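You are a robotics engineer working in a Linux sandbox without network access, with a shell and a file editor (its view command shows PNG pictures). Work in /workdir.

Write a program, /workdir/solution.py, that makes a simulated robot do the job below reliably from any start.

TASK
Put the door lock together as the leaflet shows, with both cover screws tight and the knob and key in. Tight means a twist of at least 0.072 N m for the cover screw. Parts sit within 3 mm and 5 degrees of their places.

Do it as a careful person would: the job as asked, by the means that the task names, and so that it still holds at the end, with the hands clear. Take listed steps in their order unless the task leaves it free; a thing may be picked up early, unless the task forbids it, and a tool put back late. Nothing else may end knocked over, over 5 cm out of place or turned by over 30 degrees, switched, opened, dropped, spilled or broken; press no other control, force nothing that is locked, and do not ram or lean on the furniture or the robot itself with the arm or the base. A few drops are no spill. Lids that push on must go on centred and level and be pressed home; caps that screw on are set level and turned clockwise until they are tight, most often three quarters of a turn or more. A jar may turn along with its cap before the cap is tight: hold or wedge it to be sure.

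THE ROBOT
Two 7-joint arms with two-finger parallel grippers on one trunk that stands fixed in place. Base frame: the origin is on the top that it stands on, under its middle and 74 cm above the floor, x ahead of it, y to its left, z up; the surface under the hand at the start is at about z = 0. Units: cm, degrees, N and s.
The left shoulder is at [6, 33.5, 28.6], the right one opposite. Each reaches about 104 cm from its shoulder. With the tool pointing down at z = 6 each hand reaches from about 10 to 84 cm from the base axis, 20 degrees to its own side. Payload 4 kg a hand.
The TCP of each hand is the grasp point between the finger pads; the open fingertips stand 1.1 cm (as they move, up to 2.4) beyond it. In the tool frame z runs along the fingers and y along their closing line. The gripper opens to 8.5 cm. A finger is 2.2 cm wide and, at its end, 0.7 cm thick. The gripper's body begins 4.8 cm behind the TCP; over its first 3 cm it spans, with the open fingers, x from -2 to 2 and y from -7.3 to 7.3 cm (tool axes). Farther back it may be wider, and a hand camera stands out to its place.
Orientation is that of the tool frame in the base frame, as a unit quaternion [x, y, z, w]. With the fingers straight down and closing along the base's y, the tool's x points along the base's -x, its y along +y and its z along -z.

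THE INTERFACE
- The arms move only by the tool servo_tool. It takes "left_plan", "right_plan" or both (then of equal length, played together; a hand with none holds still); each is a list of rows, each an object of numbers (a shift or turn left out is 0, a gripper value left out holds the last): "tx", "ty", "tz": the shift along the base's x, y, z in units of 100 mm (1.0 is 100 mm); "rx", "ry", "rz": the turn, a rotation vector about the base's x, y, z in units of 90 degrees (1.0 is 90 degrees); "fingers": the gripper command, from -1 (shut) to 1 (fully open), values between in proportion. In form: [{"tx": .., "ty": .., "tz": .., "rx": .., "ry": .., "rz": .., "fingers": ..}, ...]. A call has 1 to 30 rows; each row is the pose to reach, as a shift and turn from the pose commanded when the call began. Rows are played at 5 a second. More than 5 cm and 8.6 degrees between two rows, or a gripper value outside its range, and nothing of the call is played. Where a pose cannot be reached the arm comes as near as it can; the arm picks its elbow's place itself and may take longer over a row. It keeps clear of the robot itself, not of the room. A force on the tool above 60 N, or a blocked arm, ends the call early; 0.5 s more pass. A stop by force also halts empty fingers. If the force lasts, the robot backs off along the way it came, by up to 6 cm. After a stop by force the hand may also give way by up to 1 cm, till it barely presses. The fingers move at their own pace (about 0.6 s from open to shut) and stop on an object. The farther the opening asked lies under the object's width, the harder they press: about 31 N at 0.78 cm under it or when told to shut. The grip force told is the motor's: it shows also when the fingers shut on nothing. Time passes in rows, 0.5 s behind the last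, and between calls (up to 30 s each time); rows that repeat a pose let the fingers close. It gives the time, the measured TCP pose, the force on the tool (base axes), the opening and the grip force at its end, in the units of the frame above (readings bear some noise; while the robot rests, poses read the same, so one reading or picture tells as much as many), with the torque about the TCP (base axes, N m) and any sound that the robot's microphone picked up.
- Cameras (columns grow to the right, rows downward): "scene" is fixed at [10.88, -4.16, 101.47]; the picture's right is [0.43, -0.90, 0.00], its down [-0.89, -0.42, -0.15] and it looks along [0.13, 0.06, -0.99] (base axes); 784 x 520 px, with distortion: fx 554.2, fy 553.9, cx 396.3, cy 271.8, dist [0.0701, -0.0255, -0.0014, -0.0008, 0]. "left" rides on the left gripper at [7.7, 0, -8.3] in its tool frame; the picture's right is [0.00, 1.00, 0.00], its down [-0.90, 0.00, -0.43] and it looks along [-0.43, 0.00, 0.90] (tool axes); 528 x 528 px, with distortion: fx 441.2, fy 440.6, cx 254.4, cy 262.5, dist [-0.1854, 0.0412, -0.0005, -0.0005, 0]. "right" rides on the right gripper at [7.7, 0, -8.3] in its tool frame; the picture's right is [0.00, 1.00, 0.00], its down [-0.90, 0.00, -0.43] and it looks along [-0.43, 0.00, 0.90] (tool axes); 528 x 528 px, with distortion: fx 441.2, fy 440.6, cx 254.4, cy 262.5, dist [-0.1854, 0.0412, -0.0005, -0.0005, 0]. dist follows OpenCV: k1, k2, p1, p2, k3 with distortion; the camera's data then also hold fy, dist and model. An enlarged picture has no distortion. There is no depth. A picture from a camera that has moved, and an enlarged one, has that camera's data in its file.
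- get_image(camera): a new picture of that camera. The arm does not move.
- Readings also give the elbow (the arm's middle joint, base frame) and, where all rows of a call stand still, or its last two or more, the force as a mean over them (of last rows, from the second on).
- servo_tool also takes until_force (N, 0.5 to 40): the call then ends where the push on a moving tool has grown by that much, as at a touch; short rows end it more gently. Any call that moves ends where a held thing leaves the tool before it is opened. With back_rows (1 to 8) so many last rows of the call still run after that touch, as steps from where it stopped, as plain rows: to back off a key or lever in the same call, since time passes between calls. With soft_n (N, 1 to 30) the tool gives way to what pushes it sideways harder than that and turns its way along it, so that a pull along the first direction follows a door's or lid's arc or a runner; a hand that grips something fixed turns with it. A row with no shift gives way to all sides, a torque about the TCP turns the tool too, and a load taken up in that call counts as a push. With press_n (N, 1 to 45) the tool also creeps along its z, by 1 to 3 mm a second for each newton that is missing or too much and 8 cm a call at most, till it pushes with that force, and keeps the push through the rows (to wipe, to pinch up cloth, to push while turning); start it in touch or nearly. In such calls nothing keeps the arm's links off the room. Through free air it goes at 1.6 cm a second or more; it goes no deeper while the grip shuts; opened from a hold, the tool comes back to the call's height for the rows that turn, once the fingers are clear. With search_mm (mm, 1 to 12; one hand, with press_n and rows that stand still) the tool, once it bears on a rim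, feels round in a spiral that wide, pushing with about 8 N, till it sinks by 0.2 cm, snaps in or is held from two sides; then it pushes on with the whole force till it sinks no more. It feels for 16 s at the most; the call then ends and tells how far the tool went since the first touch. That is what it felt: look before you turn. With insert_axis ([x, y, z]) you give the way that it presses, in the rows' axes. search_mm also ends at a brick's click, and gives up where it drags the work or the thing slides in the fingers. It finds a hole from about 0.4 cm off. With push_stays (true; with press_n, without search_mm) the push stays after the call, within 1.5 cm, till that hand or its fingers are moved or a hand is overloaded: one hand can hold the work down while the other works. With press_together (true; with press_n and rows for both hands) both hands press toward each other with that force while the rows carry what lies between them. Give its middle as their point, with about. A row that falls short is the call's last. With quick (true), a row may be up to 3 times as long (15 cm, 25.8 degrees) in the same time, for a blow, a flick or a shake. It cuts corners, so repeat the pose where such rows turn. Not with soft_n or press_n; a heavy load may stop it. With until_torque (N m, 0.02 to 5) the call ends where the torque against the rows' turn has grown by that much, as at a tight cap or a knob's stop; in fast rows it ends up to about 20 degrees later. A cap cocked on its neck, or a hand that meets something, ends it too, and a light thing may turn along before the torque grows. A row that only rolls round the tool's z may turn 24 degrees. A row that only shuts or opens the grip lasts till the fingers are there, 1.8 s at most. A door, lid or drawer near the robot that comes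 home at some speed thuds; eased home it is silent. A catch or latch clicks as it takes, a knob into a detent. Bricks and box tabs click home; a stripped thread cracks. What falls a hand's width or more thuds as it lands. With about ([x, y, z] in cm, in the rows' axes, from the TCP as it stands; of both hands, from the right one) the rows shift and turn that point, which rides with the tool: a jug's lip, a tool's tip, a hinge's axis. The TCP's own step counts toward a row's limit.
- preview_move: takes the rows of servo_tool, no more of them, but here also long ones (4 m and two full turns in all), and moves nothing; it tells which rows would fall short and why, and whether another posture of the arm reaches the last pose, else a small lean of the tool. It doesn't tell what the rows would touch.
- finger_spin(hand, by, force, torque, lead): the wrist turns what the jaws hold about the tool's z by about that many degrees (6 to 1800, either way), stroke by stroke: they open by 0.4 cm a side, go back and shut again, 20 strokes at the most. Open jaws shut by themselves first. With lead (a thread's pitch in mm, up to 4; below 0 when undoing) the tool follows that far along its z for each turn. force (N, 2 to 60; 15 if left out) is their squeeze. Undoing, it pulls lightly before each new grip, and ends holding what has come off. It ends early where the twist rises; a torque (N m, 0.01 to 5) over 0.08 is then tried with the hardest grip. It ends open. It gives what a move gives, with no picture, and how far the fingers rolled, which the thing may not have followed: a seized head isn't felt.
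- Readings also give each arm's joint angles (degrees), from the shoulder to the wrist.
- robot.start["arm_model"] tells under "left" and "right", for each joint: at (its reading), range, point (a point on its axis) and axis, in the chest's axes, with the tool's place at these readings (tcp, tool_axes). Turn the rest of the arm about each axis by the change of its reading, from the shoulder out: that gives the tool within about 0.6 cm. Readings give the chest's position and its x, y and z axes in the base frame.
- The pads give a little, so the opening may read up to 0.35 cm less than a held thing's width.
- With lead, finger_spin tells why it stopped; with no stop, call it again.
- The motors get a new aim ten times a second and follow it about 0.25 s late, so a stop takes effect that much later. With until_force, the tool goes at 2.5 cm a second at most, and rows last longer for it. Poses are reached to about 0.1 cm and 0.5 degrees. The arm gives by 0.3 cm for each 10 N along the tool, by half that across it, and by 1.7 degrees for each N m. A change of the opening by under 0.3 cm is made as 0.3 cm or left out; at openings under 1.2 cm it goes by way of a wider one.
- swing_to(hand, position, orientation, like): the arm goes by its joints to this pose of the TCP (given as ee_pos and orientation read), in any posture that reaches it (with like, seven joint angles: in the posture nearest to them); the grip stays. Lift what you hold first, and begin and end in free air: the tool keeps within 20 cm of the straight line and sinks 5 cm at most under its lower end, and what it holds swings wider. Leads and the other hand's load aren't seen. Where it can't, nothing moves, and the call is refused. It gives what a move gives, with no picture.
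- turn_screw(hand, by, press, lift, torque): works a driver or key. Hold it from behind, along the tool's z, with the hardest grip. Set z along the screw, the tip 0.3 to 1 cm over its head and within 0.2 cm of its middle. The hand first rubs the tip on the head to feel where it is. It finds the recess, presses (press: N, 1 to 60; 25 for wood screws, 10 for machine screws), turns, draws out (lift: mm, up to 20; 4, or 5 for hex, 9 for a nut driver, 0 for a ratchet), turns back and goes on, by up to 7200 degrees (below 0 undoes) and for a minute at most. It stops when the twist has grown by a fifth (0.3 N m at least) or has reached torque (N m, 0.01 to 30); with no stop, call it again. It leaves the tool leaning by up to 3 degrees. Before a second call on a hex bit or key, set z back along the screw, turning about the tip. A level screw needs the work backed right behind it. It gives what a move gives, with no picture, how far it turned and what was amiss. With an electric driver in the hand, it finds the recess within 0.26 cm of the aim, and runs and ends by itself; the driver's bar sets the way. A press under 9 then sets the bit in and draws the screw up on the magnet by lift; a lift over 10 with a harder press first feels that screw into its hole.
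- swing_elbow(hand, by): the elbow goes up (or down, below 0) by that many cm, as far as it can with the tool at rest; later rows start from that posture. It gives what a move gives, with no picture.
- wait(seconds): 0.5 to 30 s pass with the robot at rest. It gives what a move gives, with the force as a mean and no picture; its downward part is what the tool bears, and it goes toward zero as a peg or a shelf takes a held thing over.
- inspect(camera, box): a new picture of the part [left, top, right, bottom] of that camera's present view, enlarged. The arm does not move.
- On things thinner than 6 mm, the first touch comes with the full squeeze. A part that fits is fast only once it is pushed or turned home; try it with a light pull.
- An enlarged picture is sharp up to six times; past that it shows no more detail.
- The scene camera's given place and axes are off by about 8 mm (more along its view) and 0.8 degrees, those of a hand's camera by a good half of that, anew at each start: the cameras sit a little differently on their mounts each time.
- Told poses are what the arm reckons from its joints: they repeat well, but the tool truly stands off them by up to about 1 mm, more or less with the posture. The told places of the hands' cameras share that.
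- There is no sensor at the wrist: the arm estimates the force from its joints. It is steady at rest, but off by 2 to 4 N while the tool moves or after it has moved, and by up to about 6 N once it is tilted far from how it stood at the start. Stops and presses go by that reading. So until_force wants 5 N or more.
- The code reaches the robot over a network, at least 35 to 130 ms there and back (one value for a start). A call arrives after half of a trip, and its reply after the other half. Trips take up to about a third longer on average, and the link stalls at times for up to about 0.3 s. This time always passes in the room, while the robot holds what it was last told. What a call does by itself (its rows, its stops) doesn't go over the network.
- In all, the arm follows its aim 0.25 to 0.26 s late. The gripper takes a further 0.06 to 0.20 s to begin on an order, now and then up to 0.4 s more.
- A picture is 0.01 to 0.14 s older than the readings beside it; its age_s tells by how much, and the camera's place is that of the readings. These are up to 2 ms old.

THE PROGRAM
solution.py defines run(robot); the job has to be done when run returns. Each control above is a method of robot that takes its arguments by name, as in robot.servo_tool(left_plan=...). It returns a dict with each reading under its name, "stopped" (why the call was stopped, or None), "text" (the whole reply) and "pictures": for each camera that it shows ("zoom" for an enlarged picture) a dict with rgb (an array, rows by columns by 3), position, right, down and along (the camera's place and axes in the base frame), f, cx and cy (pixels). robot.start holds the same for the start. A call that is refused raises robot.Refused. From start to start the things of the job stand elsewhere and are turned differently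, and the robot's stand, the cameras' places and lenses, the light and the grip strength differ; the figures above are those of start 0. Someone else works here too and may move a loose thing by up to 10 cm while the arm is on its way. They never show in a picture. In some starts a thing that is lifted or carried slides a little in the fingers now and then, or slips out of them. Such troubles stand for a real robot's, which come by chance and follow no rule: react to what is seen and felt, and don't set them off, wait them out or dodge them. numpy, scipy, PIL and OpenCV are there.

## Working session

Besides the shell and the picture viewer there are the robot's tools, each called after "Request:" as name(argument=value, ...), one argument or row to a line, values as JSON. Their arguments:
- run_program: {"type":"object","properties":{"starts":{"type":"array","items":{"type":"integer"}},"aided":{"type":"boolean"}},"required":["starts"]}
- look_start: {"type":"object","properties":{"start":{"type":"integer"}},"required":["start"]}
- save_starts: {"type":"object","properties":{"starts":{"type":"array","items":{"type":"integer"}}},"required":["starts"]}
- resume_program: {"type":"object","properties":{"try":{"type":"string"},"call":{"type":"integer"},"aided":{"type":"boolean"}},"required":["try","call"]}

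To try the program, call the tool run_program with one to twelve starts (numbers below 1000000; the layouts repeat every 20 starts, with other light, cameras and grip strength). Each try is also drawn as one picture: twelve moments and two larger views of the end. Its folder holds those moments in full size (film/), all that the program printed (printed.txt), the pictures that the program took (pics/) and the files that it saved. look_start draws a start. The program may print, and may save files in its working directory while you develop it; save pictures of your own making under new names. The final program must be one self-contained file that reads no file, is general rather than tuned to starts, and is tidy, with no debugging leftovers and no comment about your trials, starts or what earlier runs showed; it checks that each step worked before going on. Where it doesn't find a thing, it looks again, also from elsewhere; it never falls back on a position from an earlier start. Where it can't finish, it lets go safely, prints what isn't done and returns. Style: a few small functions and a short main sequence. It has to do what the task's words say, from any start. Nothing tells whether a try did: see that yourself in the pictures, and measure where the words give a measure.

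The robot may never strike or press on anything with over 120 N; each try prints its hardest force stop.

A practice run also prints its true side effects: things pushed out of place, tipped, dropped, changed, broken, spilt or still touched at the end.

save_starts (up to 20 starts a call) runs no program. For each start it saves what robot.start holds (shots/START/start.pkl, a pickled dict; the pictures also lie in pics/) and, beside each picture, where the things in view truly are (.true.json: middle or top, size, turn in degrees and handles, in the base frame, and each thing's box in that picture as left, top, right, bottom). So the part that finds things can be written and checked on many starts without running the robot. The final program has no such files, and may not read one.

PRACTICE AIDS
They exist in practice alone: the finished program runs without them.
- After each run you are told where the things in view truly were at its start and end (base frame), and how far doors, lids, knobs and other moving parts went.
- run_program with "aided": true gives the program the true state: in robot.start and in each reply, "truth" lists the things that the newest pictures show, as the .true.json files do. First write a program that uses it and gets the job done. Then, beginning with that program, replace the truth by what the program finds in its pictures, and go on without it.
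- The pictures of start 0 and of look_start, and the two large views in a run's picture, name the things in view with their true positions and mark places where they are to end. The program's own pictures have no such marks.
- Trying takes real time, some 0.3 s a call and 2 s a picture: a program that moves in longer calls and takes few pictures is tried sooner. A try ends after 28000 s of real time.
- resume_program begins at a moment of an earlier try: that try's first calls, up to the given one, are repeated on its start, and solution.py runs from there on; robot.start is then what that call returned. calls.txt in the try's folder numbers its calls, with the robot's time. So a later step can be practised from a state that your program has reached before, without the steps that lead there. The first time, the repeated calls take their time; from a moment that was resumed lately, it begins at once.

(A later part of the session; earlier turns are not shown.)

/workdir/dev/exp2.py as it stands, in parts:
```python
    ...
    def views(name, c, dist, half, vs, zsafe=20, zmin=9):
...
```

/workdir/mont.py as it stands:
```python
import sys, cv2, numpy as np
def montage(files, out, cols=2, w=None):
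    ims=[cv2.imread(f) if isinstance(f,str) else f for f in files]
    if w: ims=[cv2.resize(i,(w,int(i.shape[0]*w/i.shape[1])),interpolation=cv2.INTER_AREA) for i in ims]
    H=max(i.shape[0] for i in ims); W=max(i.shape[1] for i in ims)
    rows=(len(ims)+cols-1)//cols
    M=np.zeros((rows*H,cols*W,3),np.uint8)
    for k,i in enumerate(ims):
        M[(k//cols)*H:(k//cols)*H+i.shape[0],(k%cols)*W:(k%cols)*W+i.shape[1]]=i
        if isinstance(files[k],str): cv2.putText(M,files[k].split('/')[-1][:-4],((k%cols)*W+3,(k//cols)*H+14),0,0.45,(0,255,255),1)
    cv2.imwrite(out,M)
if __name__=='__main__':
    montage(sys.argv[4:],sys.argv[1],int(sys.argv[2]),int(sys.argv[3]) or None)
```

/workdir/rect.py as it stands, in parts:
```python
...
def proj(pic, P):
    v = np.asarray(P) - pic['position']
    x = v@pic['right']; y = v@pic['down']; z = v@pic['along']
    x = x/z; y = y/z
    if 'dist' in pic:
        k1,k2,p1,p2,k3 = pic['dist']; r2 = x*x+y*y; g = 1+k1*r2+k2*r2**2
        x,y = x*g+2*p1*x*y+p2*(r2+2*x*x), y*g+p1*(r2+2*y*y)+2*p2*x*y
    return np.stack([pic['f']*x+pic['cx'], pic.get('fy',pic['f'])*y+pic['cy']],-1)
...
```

View /workdir/tmp/a.png

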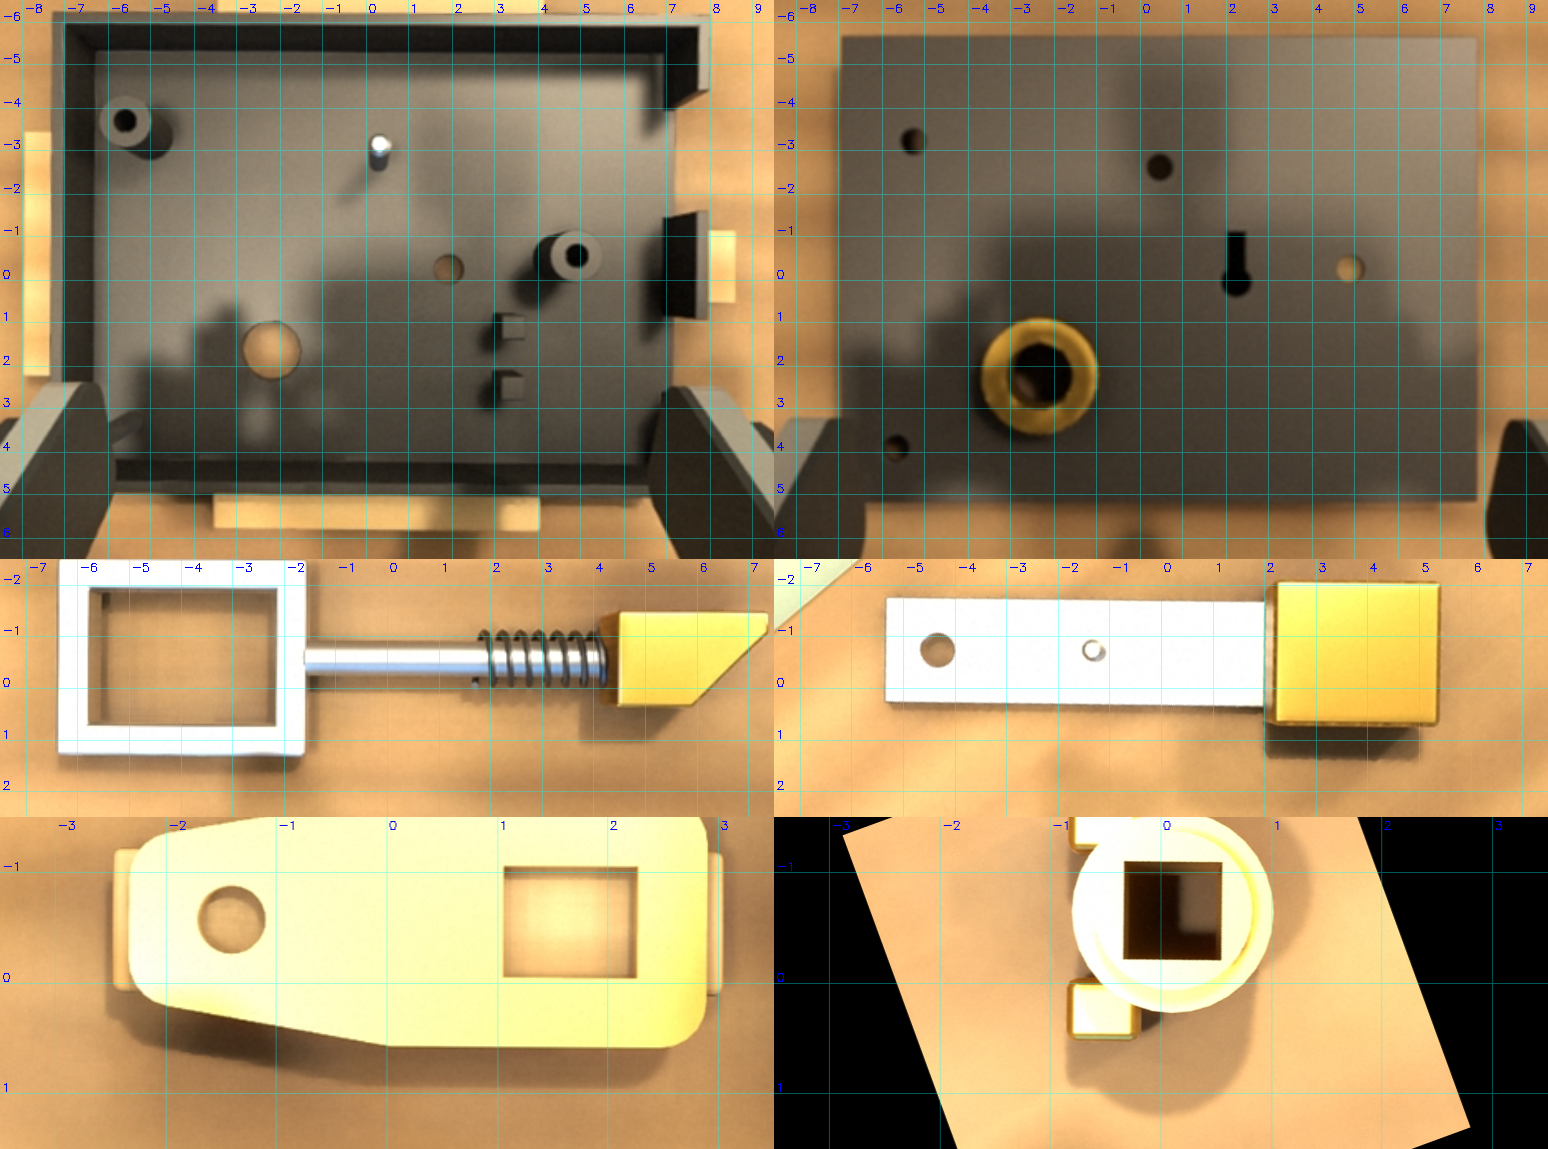

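```bash
cd /workdir; cat > dev/a_geom.py <<'EOF'
import itertools

import cv2
import numpy as np
from scipy.spatial import ConvexHull
from scipy.spatial.transform import Rotation


# ---------------------------------------------------------------- poses (4 x 4, cm and degrees)

def pose(at=(0, 0, 0), yaw=0.0, pitch=0.0, roll=0.0):
    out = np.eye(4)
    out[:3, :3] = Rotation.from_euler("ZYX", [yaw, pitch, roll], degrees=True).as_matrix()
    out[:3, 3] = at
    return out


def shift(x=0.0, y=0.0, z=0.0):
    out = np.eye(4)
    out[:3, 3] = x, y, z
    return out


def motion(six):
    """The pose made of a shift and a rotation vector."""
    out = shift(*six[:3])
    out[:3, :3] = cv2.Rodrigues(np.radians(np.asarray(six[3:6], float)))[0]
    return out


def as_six(frame):
    return np.r_[frame[:3, 3], Rotation.from_matrix(frame[:3, :3]).as_rotvec(degrees=True)]


def inv(frame):
    return np.linalg.inv(frame)


def carry(frame, points):
    return np.asarray(points, float) @ frame[:3, :3].T + frame[:3, 3]


def heading(vector):
    return np.degrees(np.arctan2(vector[1], vector[0]))


def tilt_of(frame):
    return np.degrees(np.arccos(np.clip(frame[2, 2], -1, 1)))


def wrap(angle, period=360.0):
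    return (angle + period / 2) % period - period / 2


def norm(vector):
    return np.linalg.norm(vector, axis=-1)


# ---------------------------------------------------------------- shapes

def rectangle(x0, x1, y0, y1):
    return [(x0, y0), (x1, y0), (x1, y1), (x0, y1)]


def circle(x, y, radius, sides=24):
    turn = np.linspace(0, 2 * np.pi, sides, endpoint=False)
    return np.c_[x + radius * np.cos(turn), y + radius * np.sin(turn)]


def level(corners, z):
    return np.c_[np.asarray(corners, float), np.full(len(corners), z)]


class Shape:
    """A rigid thing as the camera sees it: sharp edges, round bodies and the solids that hide them."""

    def __init__(self, spacing):
        self.spacing = spacing
        self.points, self.tangents = np.zeros((0, 3)), np.zeros((0, 3))
        self.round_bodies, self.solids, self.corners = [], [], []

    def count(self, length):
        return max(1, round(length / self.spacing))

    def line(self, start, end):
        start, end = np.array(start, float), np.array(end, float)
        n = self.count(norm(end - start))
        self.points = np.r_[self.points, start + np.outer((np.arange(n) + 0.5) / n, end - start)]
        self.tangents = np.r_[self.tangents, np.tile((end - start) / norm(end - start), (n, 1))]

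    def loop(self, corners, z):
        corners = level(corners, z)
        for start, end in zip(corners, np.roll(corners, -1, axis=0)):
            self.line(start, end)

    def ring(self, x, y, radius, z):
        self.loop(circle(x, y, radius / np.cos(np.pi / 24)), z)

    def solid(self, corners):
        self.solids.append(ConvexHull(corners).equations)
        self.corners.append(np.asarray(corners, float))

    def slab(self, corners, z0, z1):
        self.solid(np.r_[level(corners, z0), level(corners, z1)])

    def prism(self, corners, z0, z1, solid=True):
        self.loop(corners, z0)
        self.loop(corners, z1)
        for x, y in corners:
            self.line((x, y, z0), (x, y, z1))
        if solid:
            self.slab(corners, z0, z1)

    def lathe(self, profile, frame=np.eye(4), solid=True):
        """A convex round body about the frame's z, from (radius, z) pairs that rise."""
        profile = np.array(profile, float)
        rows = []
        for start, end in zip(profile, profile[1:]):
            n, along = self.count(norm(end - start)), (end - start) / norm(end - start)
            rows += [[*(start + (end - start) * (i + 0.5) / n), along[1], -along[0]] for i in range(n)]
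        self.round_bodies.append((frame, np.array(rows)))
        if solid:
            self.solid(carry(frame, np.concatenate([level(circle(0, 0, 0.97 * r, 10), z) for r, z in profile])))

    def all_edges(self, eye):
        """The sharp edges and the outlines of the round bodies from an eye, hidden or not."""
        points, tangents, real = [self.points], [self.tangents], [np.ones(len(self.points), bool)]
        for frame, rows in self.round_bodies:
            x, y, z = carry(inv(frame), eye)
            radius, height, out, up = rows.T
            cosine = (out * radius - up * (z - height)) / (out * np.hypot(x, y) + 1e-9)
            for side in (-1, 1):
                turn = np.arctan2(y, x) + side * np.arccos(np.clip(cosine, -1, 1))
                rim = np.c_[radius * np.cos(turn), radius * np.sin(turn), height]
                along = np.cross(np.c_[out * np.cos(turn), out * np.sin(turn), up], rim - (x, y, z))
                points.append(carry(frame, rim))
                tangents.append(along / (norm(along)[:, None] + 1e-9) @ frame[:3, :3].T)
                real.append(np.abs(cosine) < 1)
        return np.concatenate(points), np.concatenate(tangents), np.concatenate(real)

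    def hides(self, points, eye, margin=-0.015):
        """Which of the points lie behind one of the solids."""
        hidden = np.zeros(len(points), bool)
        for planes in self.solids:
            outside = points @ planes[:, :3].T + planes[:, 3] - margin
            rate = (eye - points) @ planes[:, :3].T
            cut = -outside / np.where(np.abs(rate) < 1e-9, 1e-9, rate)
            enter = np.where(rate < -1e-9, cut, 0).max(axis=1)
            leave = np.where(rate >= -1e-9, cut, 1).min(axis=1)
            hidden |= np.maximum(enter, 0) < np.minimum(leave, 1)
        return hidden
EOF
cat > dev/b_vision.py <<'EOF'


# ---------------------------------------------------------------- seeing

class View:
    """One picture, with its camera and the things known to stand in the way."""

    def __init__(self, picture, mount=None, screens=()):
        self.told = np.eye(4)
        self.told[:3] = np.c_[picture["right"], picture["down"], picture["along"], picture["position"]]
        self.mount = np.eye(4) if mount is None else mount
        self.screens = list(screens)
        self.focal = np.array([picture["f"], picture.get("fy", picture["f"])])
        self.centre = np.array([picture["cx"], picture["cy"]]) - PIXEL_MIDDLE
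        self.lens = picture.get("dist")
        self.rgb = picture["rgb"]
        self.size = np.array(self.rgb.shape[1::-1])
        smooth = cv2.GaussianBlur(self.rgb.astype(np.float32), (0, 0), 0.9)
        self.slopes = [cv2.Sobel(smooth, cv2.CV_32F, *d, ksize=3, scale=1 / 8) for d in ((1, 0), (0, 1))]
        self.noise = float(np.median(norm(self.slopes[0])))
        self.by_direction = None

    @property
    def camera(self):
        return self.told @ self.mount

    def pixels(self, points, frame=np.eye(4)):
        return self.project(carry(inv(self.camera) @ frame, points))

    def project(self, points):
        flat = points[..., :2] / np.maximum(points[..., 2:], 0.1)
        if self.lens is not None:
            k1, k2, p1, p2, _ = self.lens
            x, y = flat[..., 0], flat[..., 1]
            r2 = np.minimum(x * x + y * y, 1.2)
            grow = 1 + k1 * r2 + k2 * r2 * r2
            flat = np.stack([x * grow + 2 * p1 * x * y + p2 * (r2 + 2 * x * x),
                             y * grow + 2 * p2 * x * y + p1 * (r2 + 2 * y * y)], axis=-1)
        return flat * self.focal + self.centre

    def scale(self, point):
        """Pixels to a cm at this point."""
        return self.focal[0] / max(carry(inv(self.camera), point)[2], 1.0)

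    def shows(self, pixels, border=3):
        return ((pixels > border) & (pixels < self.size - 1 - border)).all(axis=-1)

    def edges(self, shape, frame, whole=False):
        """The shape's visible edge points (own frame), their pixels, their normals and their numbers."""
        eye = self.camera[:3, 3]
        points, tangents, real = shape.all_edges(carry(inv(frame), eye))
        at = self.pixels(points, frame)
        along = self.pixels(points + 0.01 * tangents, frame) - at
        keep = np.flatnonzero(real & (whole | self.shows(at)) & (norm(along) > 0.003 * self.scale(frame[:3, 3])))
        keep = keep[~shape.hides(points[keep], carry(inv(frame), eye))]
        for screen, place, margin in () if whole else self.screens:
            keep = keep[~screen.hides(carry(inv(place) @ frame, points[keep]), carry(inv(place), eye), margin)]
        along = along[keep] / norm(along[keep])[:, None]
        return points[keep], at[keep], np.c_[-along[:, 1], along[:, 0]], keep

    def strength(self, slope):
        slope = np.maximum(slope - 1.5 * self.noise, 0)
        return slope / (slope + 4.0)

    def nearest_edges(self, at, normals, reach):
        """For each pixel the offset along its normal to the best edge within reach, and that edge's strength."""
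        if not len(at):
            return np.zeros(0), np.zeros(0)
        offsets = np.arange(-np.ceil(reach) - 1, np.ceil(reach) + 1.1, 0.5)
        grid = (at[:, None] + offsets[:, None] * normals[:, None]).astype(np.float32)
        gx, gy = (cv2.remap(g, grid, None, cv2.INTER_CUBIC) for g in self.slopes)
        nx, ny = normals[:, 0, None, None], normals[:, 1, None, None]
        across, along = norm(gx * nx + gy * ny), norm(gy * nx - gx * ny)
        left, middle, right = across[:, :-2], across[:, 1:-1], across[:, 2:]
        worth = self.strength(middle - 1.5 * along[:, 1:-1]) * (middle >= left) * (middle > right)
        best = (worth * np.exp(-1.5 * (offsets[1:-1] / reach) ** 2)).argmax(axis=1)
        left, middle, right, worth = (a[np.arange(len(at)), best] for a in (left, middle, right, worth))
        fine = np.clip(0.25 * (right - left) / np.maximum(2 * middle - left - right, 1e-6), -0.25, 0.25)
        return offsets[1 + best] + fine, worth

    def direction_maps(self):
        """Edge strength in each of twelve directions."""
        if self.by_direction is None:
            gx, gy = self.slopes
            xx, xy, yy = (gx * gx).sum(2), (gx * gy).sum(2), (gy * gy).sum(2)
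            double = np.arctan2(2 * xy, xx - yy)
            strength = self.strength(np.sqrt(np.hypot(xx - yy, 2 * xy)))
            self.by_direction = [strength * np.exp(4 * (np.cos(double - k * np.pi / 6) - 1)).astype(np.float32)
                                 for k in range(12)]
        return self.by_direction


def search(shape, view, frame, radius, turns, cell, height, count=1):
    """The best places of a shape, shifted and turned in the frame's own plane: (score, pose) pairs."""
    eye = carry(inv(frame), view.camera[:3, 3])
    patterns = []
    for turn in turns:
        points, _, normals, _ = view.edges(shape, frame @ pose(yaw=turn), whole=radius > 1.5)
        every = np.linspace(0, len(points) - 1, min(len(points), 120)).astype(int)
        points = carry(pose(yaw=turn), points[every])
        flat = eye + (points - eye) * ((height - eye[2]) / (points[:, 2] - eye[2]))[:, None]
        ways = np.round(np.degrees(np.arctan2(normals[every, 1], normals[every, 0])) / 15).astype(int) % 12
        patterns.append((np.round(flat[:, :2] / cell).astype(int), ways))
    if min(len(ways) for _, ways in patterns) < 8:
        return []
    free, rim = int(np.ceil(radius / cell)), max(np.abs(cells).max() for cells, _ in patterns)
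    steps = cell * np.arange(-free - rim, free + rim + 1)
    plane = np.stack([*np.meshgrid(steps, steps, indexing="ij"), np.full((len(steps),) * 2, height)], axis=-1)
    grid = view.pixels(plane, frame).astype(np.float32)
    spread = np.ones((2 * round(0.6 * cell * view.scale(frame[:3, 3])) + 1,) * 2, np.uint8)
    maps = np.array([cv2.remap(cv2.dilate(m, spread), grid, None, cv2.INTER_LINEAR) for m in view.direction_maps()])
    maps -= 0.8 * maps.mean(axis=0)
    side = 2 * free + 1
    scores = np.zeros((len(patterns), side, side), np.float32)
    for score, (cells, ways) in zip(scores, patterns):
        for (i, j), way in zip(cells + rim, ways):
            score += maps[way, i:i + side, j:j + side]
        score /= len(ways)
    found, gap = [], max(2, round(min(0.8, radius / 3) / cell))
    for _ in range(count):
        k, i, j = np.unravel_index(scores.argmax(), scores.shape)
        found.append((scores[k, i, j], frame @ pose((cell * (i - free), cell * (j - free), 0), turns[k])))
        near = np.abs(wrap(np.array(turns) - turns[k])) < 40
        scores[near, max(0, i - gap):i + gap + 1, max(0, j - gap):j + gap + 1] = -1
    return found


def settle(shape, views, place, doubt, reaches):
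    """Moves a model onto the edges in the pictures. place(values, n) gives its pose in the camera of view n,
    doubt the spread to expect of each value. Returns the values and the share of the edges that were met."""
    values, doubt = np.zeros(len(doubt)), np.array(doubt, float)
    nudges = np.diag(np.full(len(doubt), 1e-3))
    for reach in reaches:
        matrix, vector, met, seen = np.diag(doubt ** -2), -values / doubt ** 2, 0.0, 0
        for n, view in enumerate(views):
            in_camera = place(values, n)
            points, at, normals, _ = view.edges(shape, view.camera @ in_camera)
            scale = view.scale(view.camera[:3] @ in_camera[:, 3])
            span = max(reach * scale, 1.5)
            offsets, worth = view.nearest_edges(at, normals, span)
            rates = np.array([((view.project(carry(place(values + nudge, n), points)) - at) * normals).sum(axis=1)
                              for nudge in nudges]) / 1e-3
            weight = worth / (1 + (offsets / (0.35 * span)) ** 2) ** 2 / max(0.5 * span, 1.0) ** 2
            matrix += (rates * weight) @ rates.T
            vector += (rates * weight) @ offsets
            met += ((worth > 0.2) & (np.abs(offsets) < max(0.04 * scale, 1.0))).sum()
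            seen += len(points)
        values = values + np.linalg.solve(matrix, vector)
    return values, met / max(seen, 25)


def refine(shape, views, frame, doubt, reach=0.2):
    """The pose near frame that fits the pictures best, and the share of the edges that it meets."""
    start = [inv(view.camera) @ frame for view in views]
    values, share = settle(shape, views, lambda v, n: start[n] @ motion(v), doubt, np.geomspace(reach, 0.03, 9))
    return frame @ motion(values), share
EOF
cat > dev/dims.py <<'EOF'
PIXEL_MIDDLE = 0.0
def case_shape(d, S):
    s = S(0.25)
    w, top, fl = d['wall'], d['top'], d['floor']
    X, Y = 5.5, 7.5
    u = [(-X,-Y),(X,-Y),(X,Y),(d['l1'],Y),(d['l1'],Y-w),(X-w,Y-w),(X-w,-Y+w),(-X+w,-Y+w),(-X+w,Y-w),(d['b0'],Y-w),(d['b0'],Y),(-X,Y)]
    s.loop(u, top)
    for x,y in u: s.line((x,y,fl),(x,y,top))
    s.loop(rectangle(-X+w,X-w,-Y+w,Y-w), fl)
    s.prism(rectangle(d['b1'],d['l0'],Y-w,Y), fl, top)
    for r in [(-X,-X+w,-Y,Y),(X-w,X,-Y,Y),(-X,X,-Y,-Y+w),(-X,d['b0'],Y-w,Y),(d['l1'],X,Y-w,Y)]:
        s.slab(rectangle(*r),0,top)
    s.ring(d['fx'],d['fy'],d['fr'],fl); s.ring(d['kx'],d['ky'],d['kr'],fl)
    for x,y in [(d['ax'],d['ay']),(d['bx'],d['by'])]:
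        s.ring(x,y,d['br'],d['bz']); s.ring(x,y,d['bh'],d['bz']); s.lathe([(d['br'],fl),(d['br'],d['bz'])],shift(x,y))
    for x,y in [(d['px'],d['py']),(d['cx'],d['cy'])]:
        s.lathe([(d['pr'],fl),(d['pr'],d['pz0']),(d['pr1'],d['pz'])],shift(x,y)); s.ring(x,y,d['pr1'],d['pz'])
    for sg in (-1,1):
        a,b = sorted([d['gx']+sg*d['g0'], d['gx']+sg*d['g1']])
        s.prism(rectangle(a,b,d['gy0'],d['gy1']),fl,d['gz'])
    return s
CASE=dict(wall=.28,top=2.4,floor=.25,b0=-3.8,b1=-1.0,l0=1.5,l1=3.4,fx=2.45,fy=-2.8,fr=.75,kx=.3,ky=1.8,kr=.38,ax=0,ay=4.5,bx=-3,by=-5.8,br=.6,bz=2.4,bh=.26,px=-2.4,py=0,cx=4.2,cy=-6.2,pr=.25,pz0=2.7,pr1=.15,pz=2.9,gx=2.45,g0=.45,g1=1.0,gy0=3.1,gy1=3.7,gz=1.4)
def bolt_shape(d,S):
    s=S(0.15)
    s.prism(rectangle(-d['tw'],d['tw'],d['y0'],d['y1']),0,d['tz'])
    s.prism(rectangle(-d['hw'],d['hw'],d['y1'],d['y2']),0,d['hz'])
    s.ring(0,0,d['r'],d['tz'])
    s.lathe([(d['sr'],d['tz']),(d['sr'],d['sz'])],shift(0,d['sy'])); s.ring(0,d['sy'],d['sr'],d['sz'])
    return s
BOLT=dict(tw=1.0,y0=-1,y1=6.2,y2=9.2,tz=.3,hw=1.3,hz=1.7,r=.32,sr=.2,sz=1.3,sy=3.0)
def lever_shape(d,S):
    s=S(0.12)
    for z in (0,d['t']):
        for sg in (-1,1):
            s.line((sg*d['w'],d['y1'],z),(sg*d['w'],3.7,z))
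            s.line((sg*d['w'],d['y1'],z),(sg*d['w0'],-0.5,z))
        s.line((-.35,d['y0'],z),(.35,d['y0'],z)); s.line((-.65,d['y2'],z),(.65,d['y2'],z))
    s.ring(0,0,d['r'],d['t']); s.loop(rectangle(-d['ww'],d['ww'],d['w1'],d['w2']),d['t'])
    s.slab([(-.7,d['y0']),(.7,d['y0']),(d['w'],d['y1']),(d['w'],d['y2']),(-d['w'],d['y2']),(-d['w'],d['y1'])],0,d['t'])
    return s
LEVER=dict(t=.3,w=1.1,y1=1.4,w0=.76,y0=-.9,y2=4.2,r=.3,ww=.5,w1=2.4,w2=3.6)
def foll_shape(d,S):
    s=S(0.08)
    s.lathe([(d['R'],d['z0']),(d['R'],d['z1'])]); s.ring(0,0,d['R'],d['z1']); s.ring(0,0,d['R'],d['z0'])
    s.lathe([(d['r'],d['z1']),(d['r'],d['z2'])]); s.ring(0,0,d['r'],d['z2'])
    s.loop(rectangle(-d['q'],d['q'],-d['q'],d['q']),d['z2'])
    for sg in (-1,1):
        a,b=sorted([sg*d['a'],sg*d['b']]); s.prism(rectangle(a,b,d['c'],d['e']),d['lz0'],d['lz1'])
    return s
FOLL=dict(R=.9,z0=.25,z1=2.2,r=.7,z2=2.45,q=.44,a=.65,b=1.2,c=-.97,e=-.3,lz0=.3,lz1=1.0)
def latch_shape(d,S):
    s=S(0.15)
    o=rectangle(-d['ow'],d['ow'],d['o0'],-d['o0']); i=rectangle(-d['iw'],d['iw'],d['i0'],d['i1'])
    s.prism(o,0,d['z'],solid=False); s.prism(i,0,d['z'],solid=False)
    for r in [(-d['ow'],-d['iw'],d['o0'],-d['o0']),(d['iw'],d['ow'],d['o0'],-d['o0']),(-d['ow'],d['ow'],d['o0'],d['i0']),(-d['ow'],d['ow'],d['i1'],-d['o0'])]:
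        s.slab(rectangle(*r),0,d['z'])
    s.lathe([(d['r'],-d['o0']),(d['r'],5.4)],pose((0,0,d['rz']),roll=-90))
    s.prism([(-d['hw'],d['h0']),(d['hw'],d['h0']),(d['hw'],d['h1']),(-d['hw']+d['hb'],d['h2']),(-d['hw'],d['h2'])],0,d['hz'])
    return s
LATCH=dict(ow=1.9,o0=-2.35,iw=1.3,i0=-1.8,i1=1.8,z=1.1,r=.3,rz=.6,hw=.85,h0=8.3,h1=9.7,h2=11.05,hb=.2,hz=1.7)
def cover_shape(d,S):
    s=S(0.25); t=d['t']
    s.prism(rectangle(-5.5,5.5,-7.5,7.5),0,t)
    for k in 'abpc': s.ring(d[k+'x'],d[k+'y'],d[k+'r'],t)
    s.ring(d['fx'],d['fy'],d['fR'],d['fz']); s.ring(d['fx'],d['fy'],d['fr'],d['fz']); s.ring(d['fx'],d['fy'],d['fR'],t)
    s.lathe([(d['fR'],t),(d['fR'],d['fz'])],shift(d['fx'],d['fy']))
    a=np.radians(np.linspace(-140,140,15))
    s.loop([*np.c_[d['kx']+d['kr']*np.cos(a),d['ky']+d['kr']*np.sin(a)],(d['k0'],d['ky']+d['kw']),(d['k0'],d['ky']-d['kw'])],t)
    return s
COVER=dict(t=.2,ax=0,ay=4.5,ar=.32,bx=-3,by=-5.8,br=.32,px=-2.4,py=0,pr=.31,cx=4.2,cy=-6.2,cr=.31,fx=2.45,fy=-2.8,fR=1.3,fr=.75,fz=1.4,kx=.3,ky=1.8,kr=.36,k0=-.9,kw=.22)
EOF
cat > dev/devlib.py <<'EOF'
import pickle, sys
for f in ['a_geom','b_vision','dims']: exec(open(f'/workdir/dev/{f}.py').read())
def load(f): return pickle.load(open(f,'rb'))
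def overlay(view, items, up=1):
    im=cv2.cvtColor(view.rgb,cv2.COLOR_RGB2BGR)
    if up!=1: im=cv2.resize(im,None,fx=up,fy=up,interpolation=cv2.INTER_CUBIC)
    for shape,frame in items:
        p,at,n,_=view.edges(shape,frame)
        off,w=view.nearest_edges(at,n,max(1.5,0.03*view.scale(frame[:3,3])))
        ok=(w>0.2)&(np.abs(off)<max(0.04*view.scale(frame[:3,3]),1.0))
        for a,o in zip(at,ok):
            cv2.circle(im,tuple(np.round(((a+.5)*up-.5)*16).astype(int)),14,(0,200,0) if o else (255,0,255),-1,cv2.LINE_AA,4)
    return im
class Fixed(Shape):
    counts=None; rec=None
    def __init__(s,sp): super().__init__(sp); s.k=0; s.fast=Fixed.counts is not None
    def count(s,l):
        if Fixed.counts is None: n=super().count(l); Fixed.rec.append(n); return n
        s.k+=1; return Fixed.counts[s.k-1]
    def solid(s,c):
        if not s.fast: super().solid(c)
def fit_dims(build, d, free, groups, mounts, fit_mount, reaches, doubt=(1,1,0.05,0.05,0.05,5), vd=0.03, dd=0.2):
    """groups: list of [views(list of (view,mountkey,stopkey)), frame]"""
    d=dict(d); d0=dict(d)
    stops=sorted({s for g in groups for _,_,s in g[0]}); mk=sorted(mounts)
    nd,ng=len(free),len(groups)
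    sig=np.r_[[dd]*nd, np.tile(doubt,ng), np.tile([.5,.5,.5,.5,.5,.5] if fit_mount else [1e-5]*6,len(mk)), np.tile([vd]*3+[vd*2]*3,len(stops))]
    x=np.zeros(len(sig))
    def place(x,gi,v,m,s):
        o=nd+6*ng; a=o+6*mk.index(m); b=o+6*len(mk)+6*stops.index(s)
        return inv(v.told@mounts[m]@motion(x[a:a+6])@motion(x[b:b+6]))@groups[gi][1]@motion(x[nd+6*gi:nd+6*gi+6])
    for reach in reaches:
        d={**d0,**{k:d0[k]+x[i] for i,k in enumerate(free)}}
        Fixed.counts=None; Fixed.rec=[]; sh=build(d,Fixed); Fixed.counts=Fixed.rec
        alt=[build({**d,k:d[k]+1e-3},Fixed) for k in free]
        A=np.diag(sig**-2.0); b=-x/sig**2; res=[]
        for gi,g in enumerate(groups):
            for v,m,s in g[0]:
                P=place(x,gi,v,m,s); v.mount=inv(v.told)@groups[gi][1]@motion(x[nd+6*gi:nd+6*gi+6])@inv(P)
                pts,at,nr,keep=v.edges(sh,v.camera@P)
                if not len(pts): continue
                sc=v.scale((v.camera@P)[:3,3]); span=max(reach*sc,1.5)
                off,w=v.nearest_edges(at,nr,span)
                J=np.zeros((len(x),len(pts))); eye=inv(P)[:3,3]
                for i,a in enumerate(alt): J[i]=((v.project(carry(P,a.all_edges(eye)[0][keep]))-at)*nr).sum(1)/1e-3
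                o=nd+6*ng
                for i in [*range(nd+6*gi,nd+6*gi+6),*range(o+6*mk.index(m),o+6*mk.index(m)+6),*range(o+6*len(mk)+6*stops.index(s),o+6*len(mk)+6*stops.index(s)+6)]:
                    y=x.copy(); y[i]+=1e-3; J[i]=((v.project(carry(place(y,gi,v,m,s),pts))-at)*nr).sum(1)/1e-3
                W=w/(1+(off/(0.35*span))**2)**2/max(.5*span,1)**2
                A+=(J*W)@J.T; b+=(J*W)@off; res.append(np.median(np.abs(off[w>.3])) if (w>.3).any() else 0)
        x+=np.linalg.solve(A,b)
    sd=np.sqrt(np.diag(np.linalg.inv(A)))
    d={**d0,**{k:d0[k]+x[i] for i,k in enumerate(free)}}
    print(' '.join(f'{k}={d[k]:.3f}({sd[i]*1000:.0f})' for i,k in enumerate(free)))
    o=nd+6*ng
    for gi,g in enumerate(groups): g[1]=g[1]@motion(x[nd+6*gi:nd+6*gi+6]); print('pose',np.round(as_six(g[1]),3))
    if fit_mount:
        for i,m in enumerate(mk): mounts[m]=mounts[m]@motion(x[o+6*i:o+6*i+6]); print(m,np.round(as_six(mounts[m]),3),np.round(sd[o+6*i:o+6*i+6],3))
    for i,s in enumerate(stops): print('  ',s,np.round(x[o+6*len(mk)+6*i:][:6],3))
    print('median res',np.round(res,2))
    return d
EOF
cat > dev/fit1.py <<'EOF'
exec(open('/workdir/dev/devlib.py').read())
from mont import montage
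import time
vs=[]
for k in range(5):
    for j in range(4): vs.append((View(load(f'runs/004_start2/case{k}_{j}.pkl')['pic']),'L',f'L{k}'))
    vs.append((View(load(f'runs/005_start2/case{k}_z.pkl')['pic']),'R',f'R{k}'))
mounts={'L':np.eye(4),'R':np.eye(4)}
g=[[vs,pose((34,-1.5,1.0))]]
t=time.time()
fit_dims(case_shape,CASE,[],g,mounts,True,[1,1,.8,.6,.5,.4,.3,.2,.15,.1,.1],doubt=(.1,.1,.05,.02,.02,.2))
d=fit_dims(case_shape,CASE,list(CASE),g,mounts,True,[.15,.12,.1,.1,.08,.06,.05,.04,.03,.03,.03],doubt=(.1,.1,.05,.02,.02,.2))
print(time.time()-t)
pickle.dump(mounts,open('tmp/mounts2.pkl','wb'))
sh=case_shape(d,Shape)
montage([overlay(vs[i][0],[(sh,g[0][1])]) for i in (10,11,12,13,14,19)],'tmp/a.png',3)
EOF
PYTHONPATH=. python3 dev/fit1.py
```

```text
Traceback (most recent call last):
  File "/workdir/dev/fit1.py", line 1, in <module>
    exec(open('/workdir/dev/devlib.py').read())
    ~~~~^^^^^^^^^^^^^^^^^^^^^^^^^^^^^^^^^^^^^^^
  File "<string>", line 2, in <module>
  File "<string>", line 3, in <module>
ModuleNotFoundError: No module named 'cv2'
```

View /workdir/tmp/a.png

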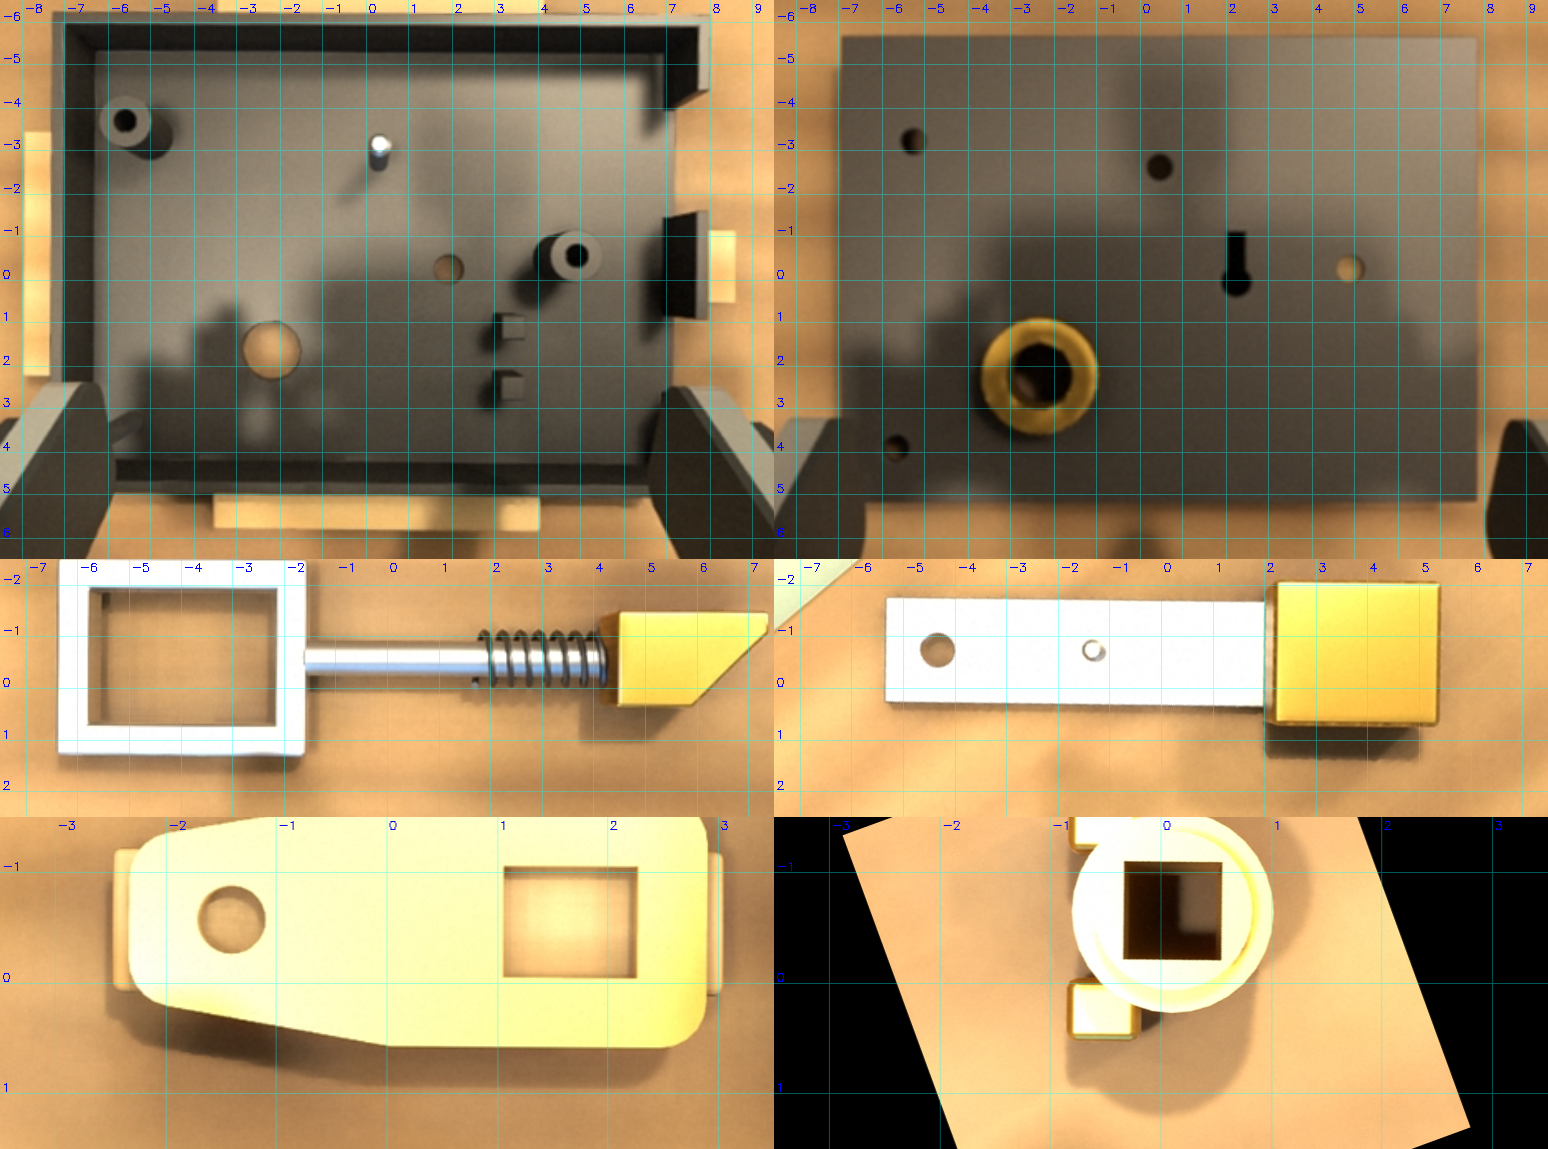

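```bash
cd /workdir; echo $PYTHONPATH; sed -i 's/^import pickle, sys$/import pickle, sys; sys.path.append("\/workdir")/' dev/devlib.py; python3 dev/fit1.py
```

```text
pose [ 3.4018e+01 -1.4850e+00  8.6900e-01 -2.0000e-03  3.0000e-03  1.8200e-01]
L [ 0.105  0.238  0.218 -0.014 -0.829 -0.513] [0.034 0.034 0.037 0.079 0.089 0.15 ]
R [-0.573 -0.084  0.052 -0.717  0.914  0.528] [0.043 0.041 0.038 0.099 0.113 0.151]
   L0 [ 0.009 -0.103 -0.053  0.138  0.019 -0.004]
   L1 [-0.034  0.044 -0.048 -0.058 -0.035 -0.008]
   L2 [ 0.027  0.042  0.08  -0.051  0.071 -0.052]
   L3 [-0.01  -0.031 -0.063  0.038 -0.063  0.046]
   L4 [ 0.008  0.048  0.085 -0.067 -0.004  0.01 ]
   R0 [ 0.027  0.007 -0.021 -0.013  0.066 -0.016]
   R1 [ 0.048 -0.023 -0.037  0.046  0.071  0.008]
   R2 [-0.019  0.038  0.051 -0.044 -0.026 -0.044]
   R3 [-0.    -0.031  0.028  0.03  -0.023  0.014]
   R4 [-0.057  0.008 -0.021 -0.029 -0.074  0.045]
median res [0.64 1.76 1.38 1.84 1.18 0.35 2.18 0.72 2.08 1.72 0.95 1.84 1.6  0.22
 1.34 0.86 1.69 3.16 3.12 1.49 2.72 3.09 2.2  2.04 1.58]
wall=0.282(2) top=2.308(54) floor=0.358(54) b0=-3.800(10) b1=-1.102(11) l0=1.462(33) l1=3.322(12) fx=2.414(13) fy=-2.789(12) fr=0.733(9) kx=0.266(20) ky=1.771(22) kr=0.334(15) ax=-0.019(7) ay=4.467(9) bx=-2.975(6) by=-5.804(7) br=0.597(4) bz=2.263(55) bh=0.272(4) px=-2.383(8) py=0.023(10) cx=4.260(13) cy=-6.206(16) pr=0.252(5) pz0=2.732(78) pr1=0.144(8) pz=2.855(56) gx=2.403(9) g0=0.492(12) g1=1.006(11) gy0=3.105(6) gy1=3.703(6) gz=1.587(60)
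pose [ 3.4008e+01 -1.4610e+00  8.7200e-01 -3.0000e-03  2.0000e-03  3.8300e-01]
L [ 0.122  0.21   0.201 -0.092 -0.904 -0.721] [0.026 0.025 0.045 0.05  0.064 0.129]
R [-0.524 -0.235  0.196 -1.099  0.705  0.   ] [0.039 0.041 0.046 0.097 0.1   0.13 ]
   L0 [ 0.03  -0.023  0.041  0.03   0.055  0.016]
   L1 [-0.031  0.043  0.019 -0.027 -0.011  0.014]
   L2 [ 0.01   0.007  0.049 -0.015 -0.007 -0.04 ]
   L3 [-0.02   0.001 -0.113 -0.007 -0.061  0.036]
   L4 [ 0.012 -0.028  0.005  0.018  0.023 -0.028]
   R0 [-0.012 -0.005  0.017  0.012 -0.006 -0.036]
   R1 [-0.015 -0.031 -0.004  0.037 -0.019 -0.018]
   R2 [ 0.003  0.039  0.023 -0.046  0.005  0.009]
   R3 [ 0.006 -0.019 -0.022  0.027 -0.012  0.052]
   R4 [ 0.018  0.015 -0.013 -0.036  0.029 -0.015]
median res [0.66 1.29 0.37 0.2  0.67 0.2  0.47 0.44 0.58 0.66 0.8  0.73 0.27 0.11
 0.93 1.45 1.01 0.38 0.88 0.94 0.79 0.66 0.77 0.29 1.1 ]
11.52912974357605
```

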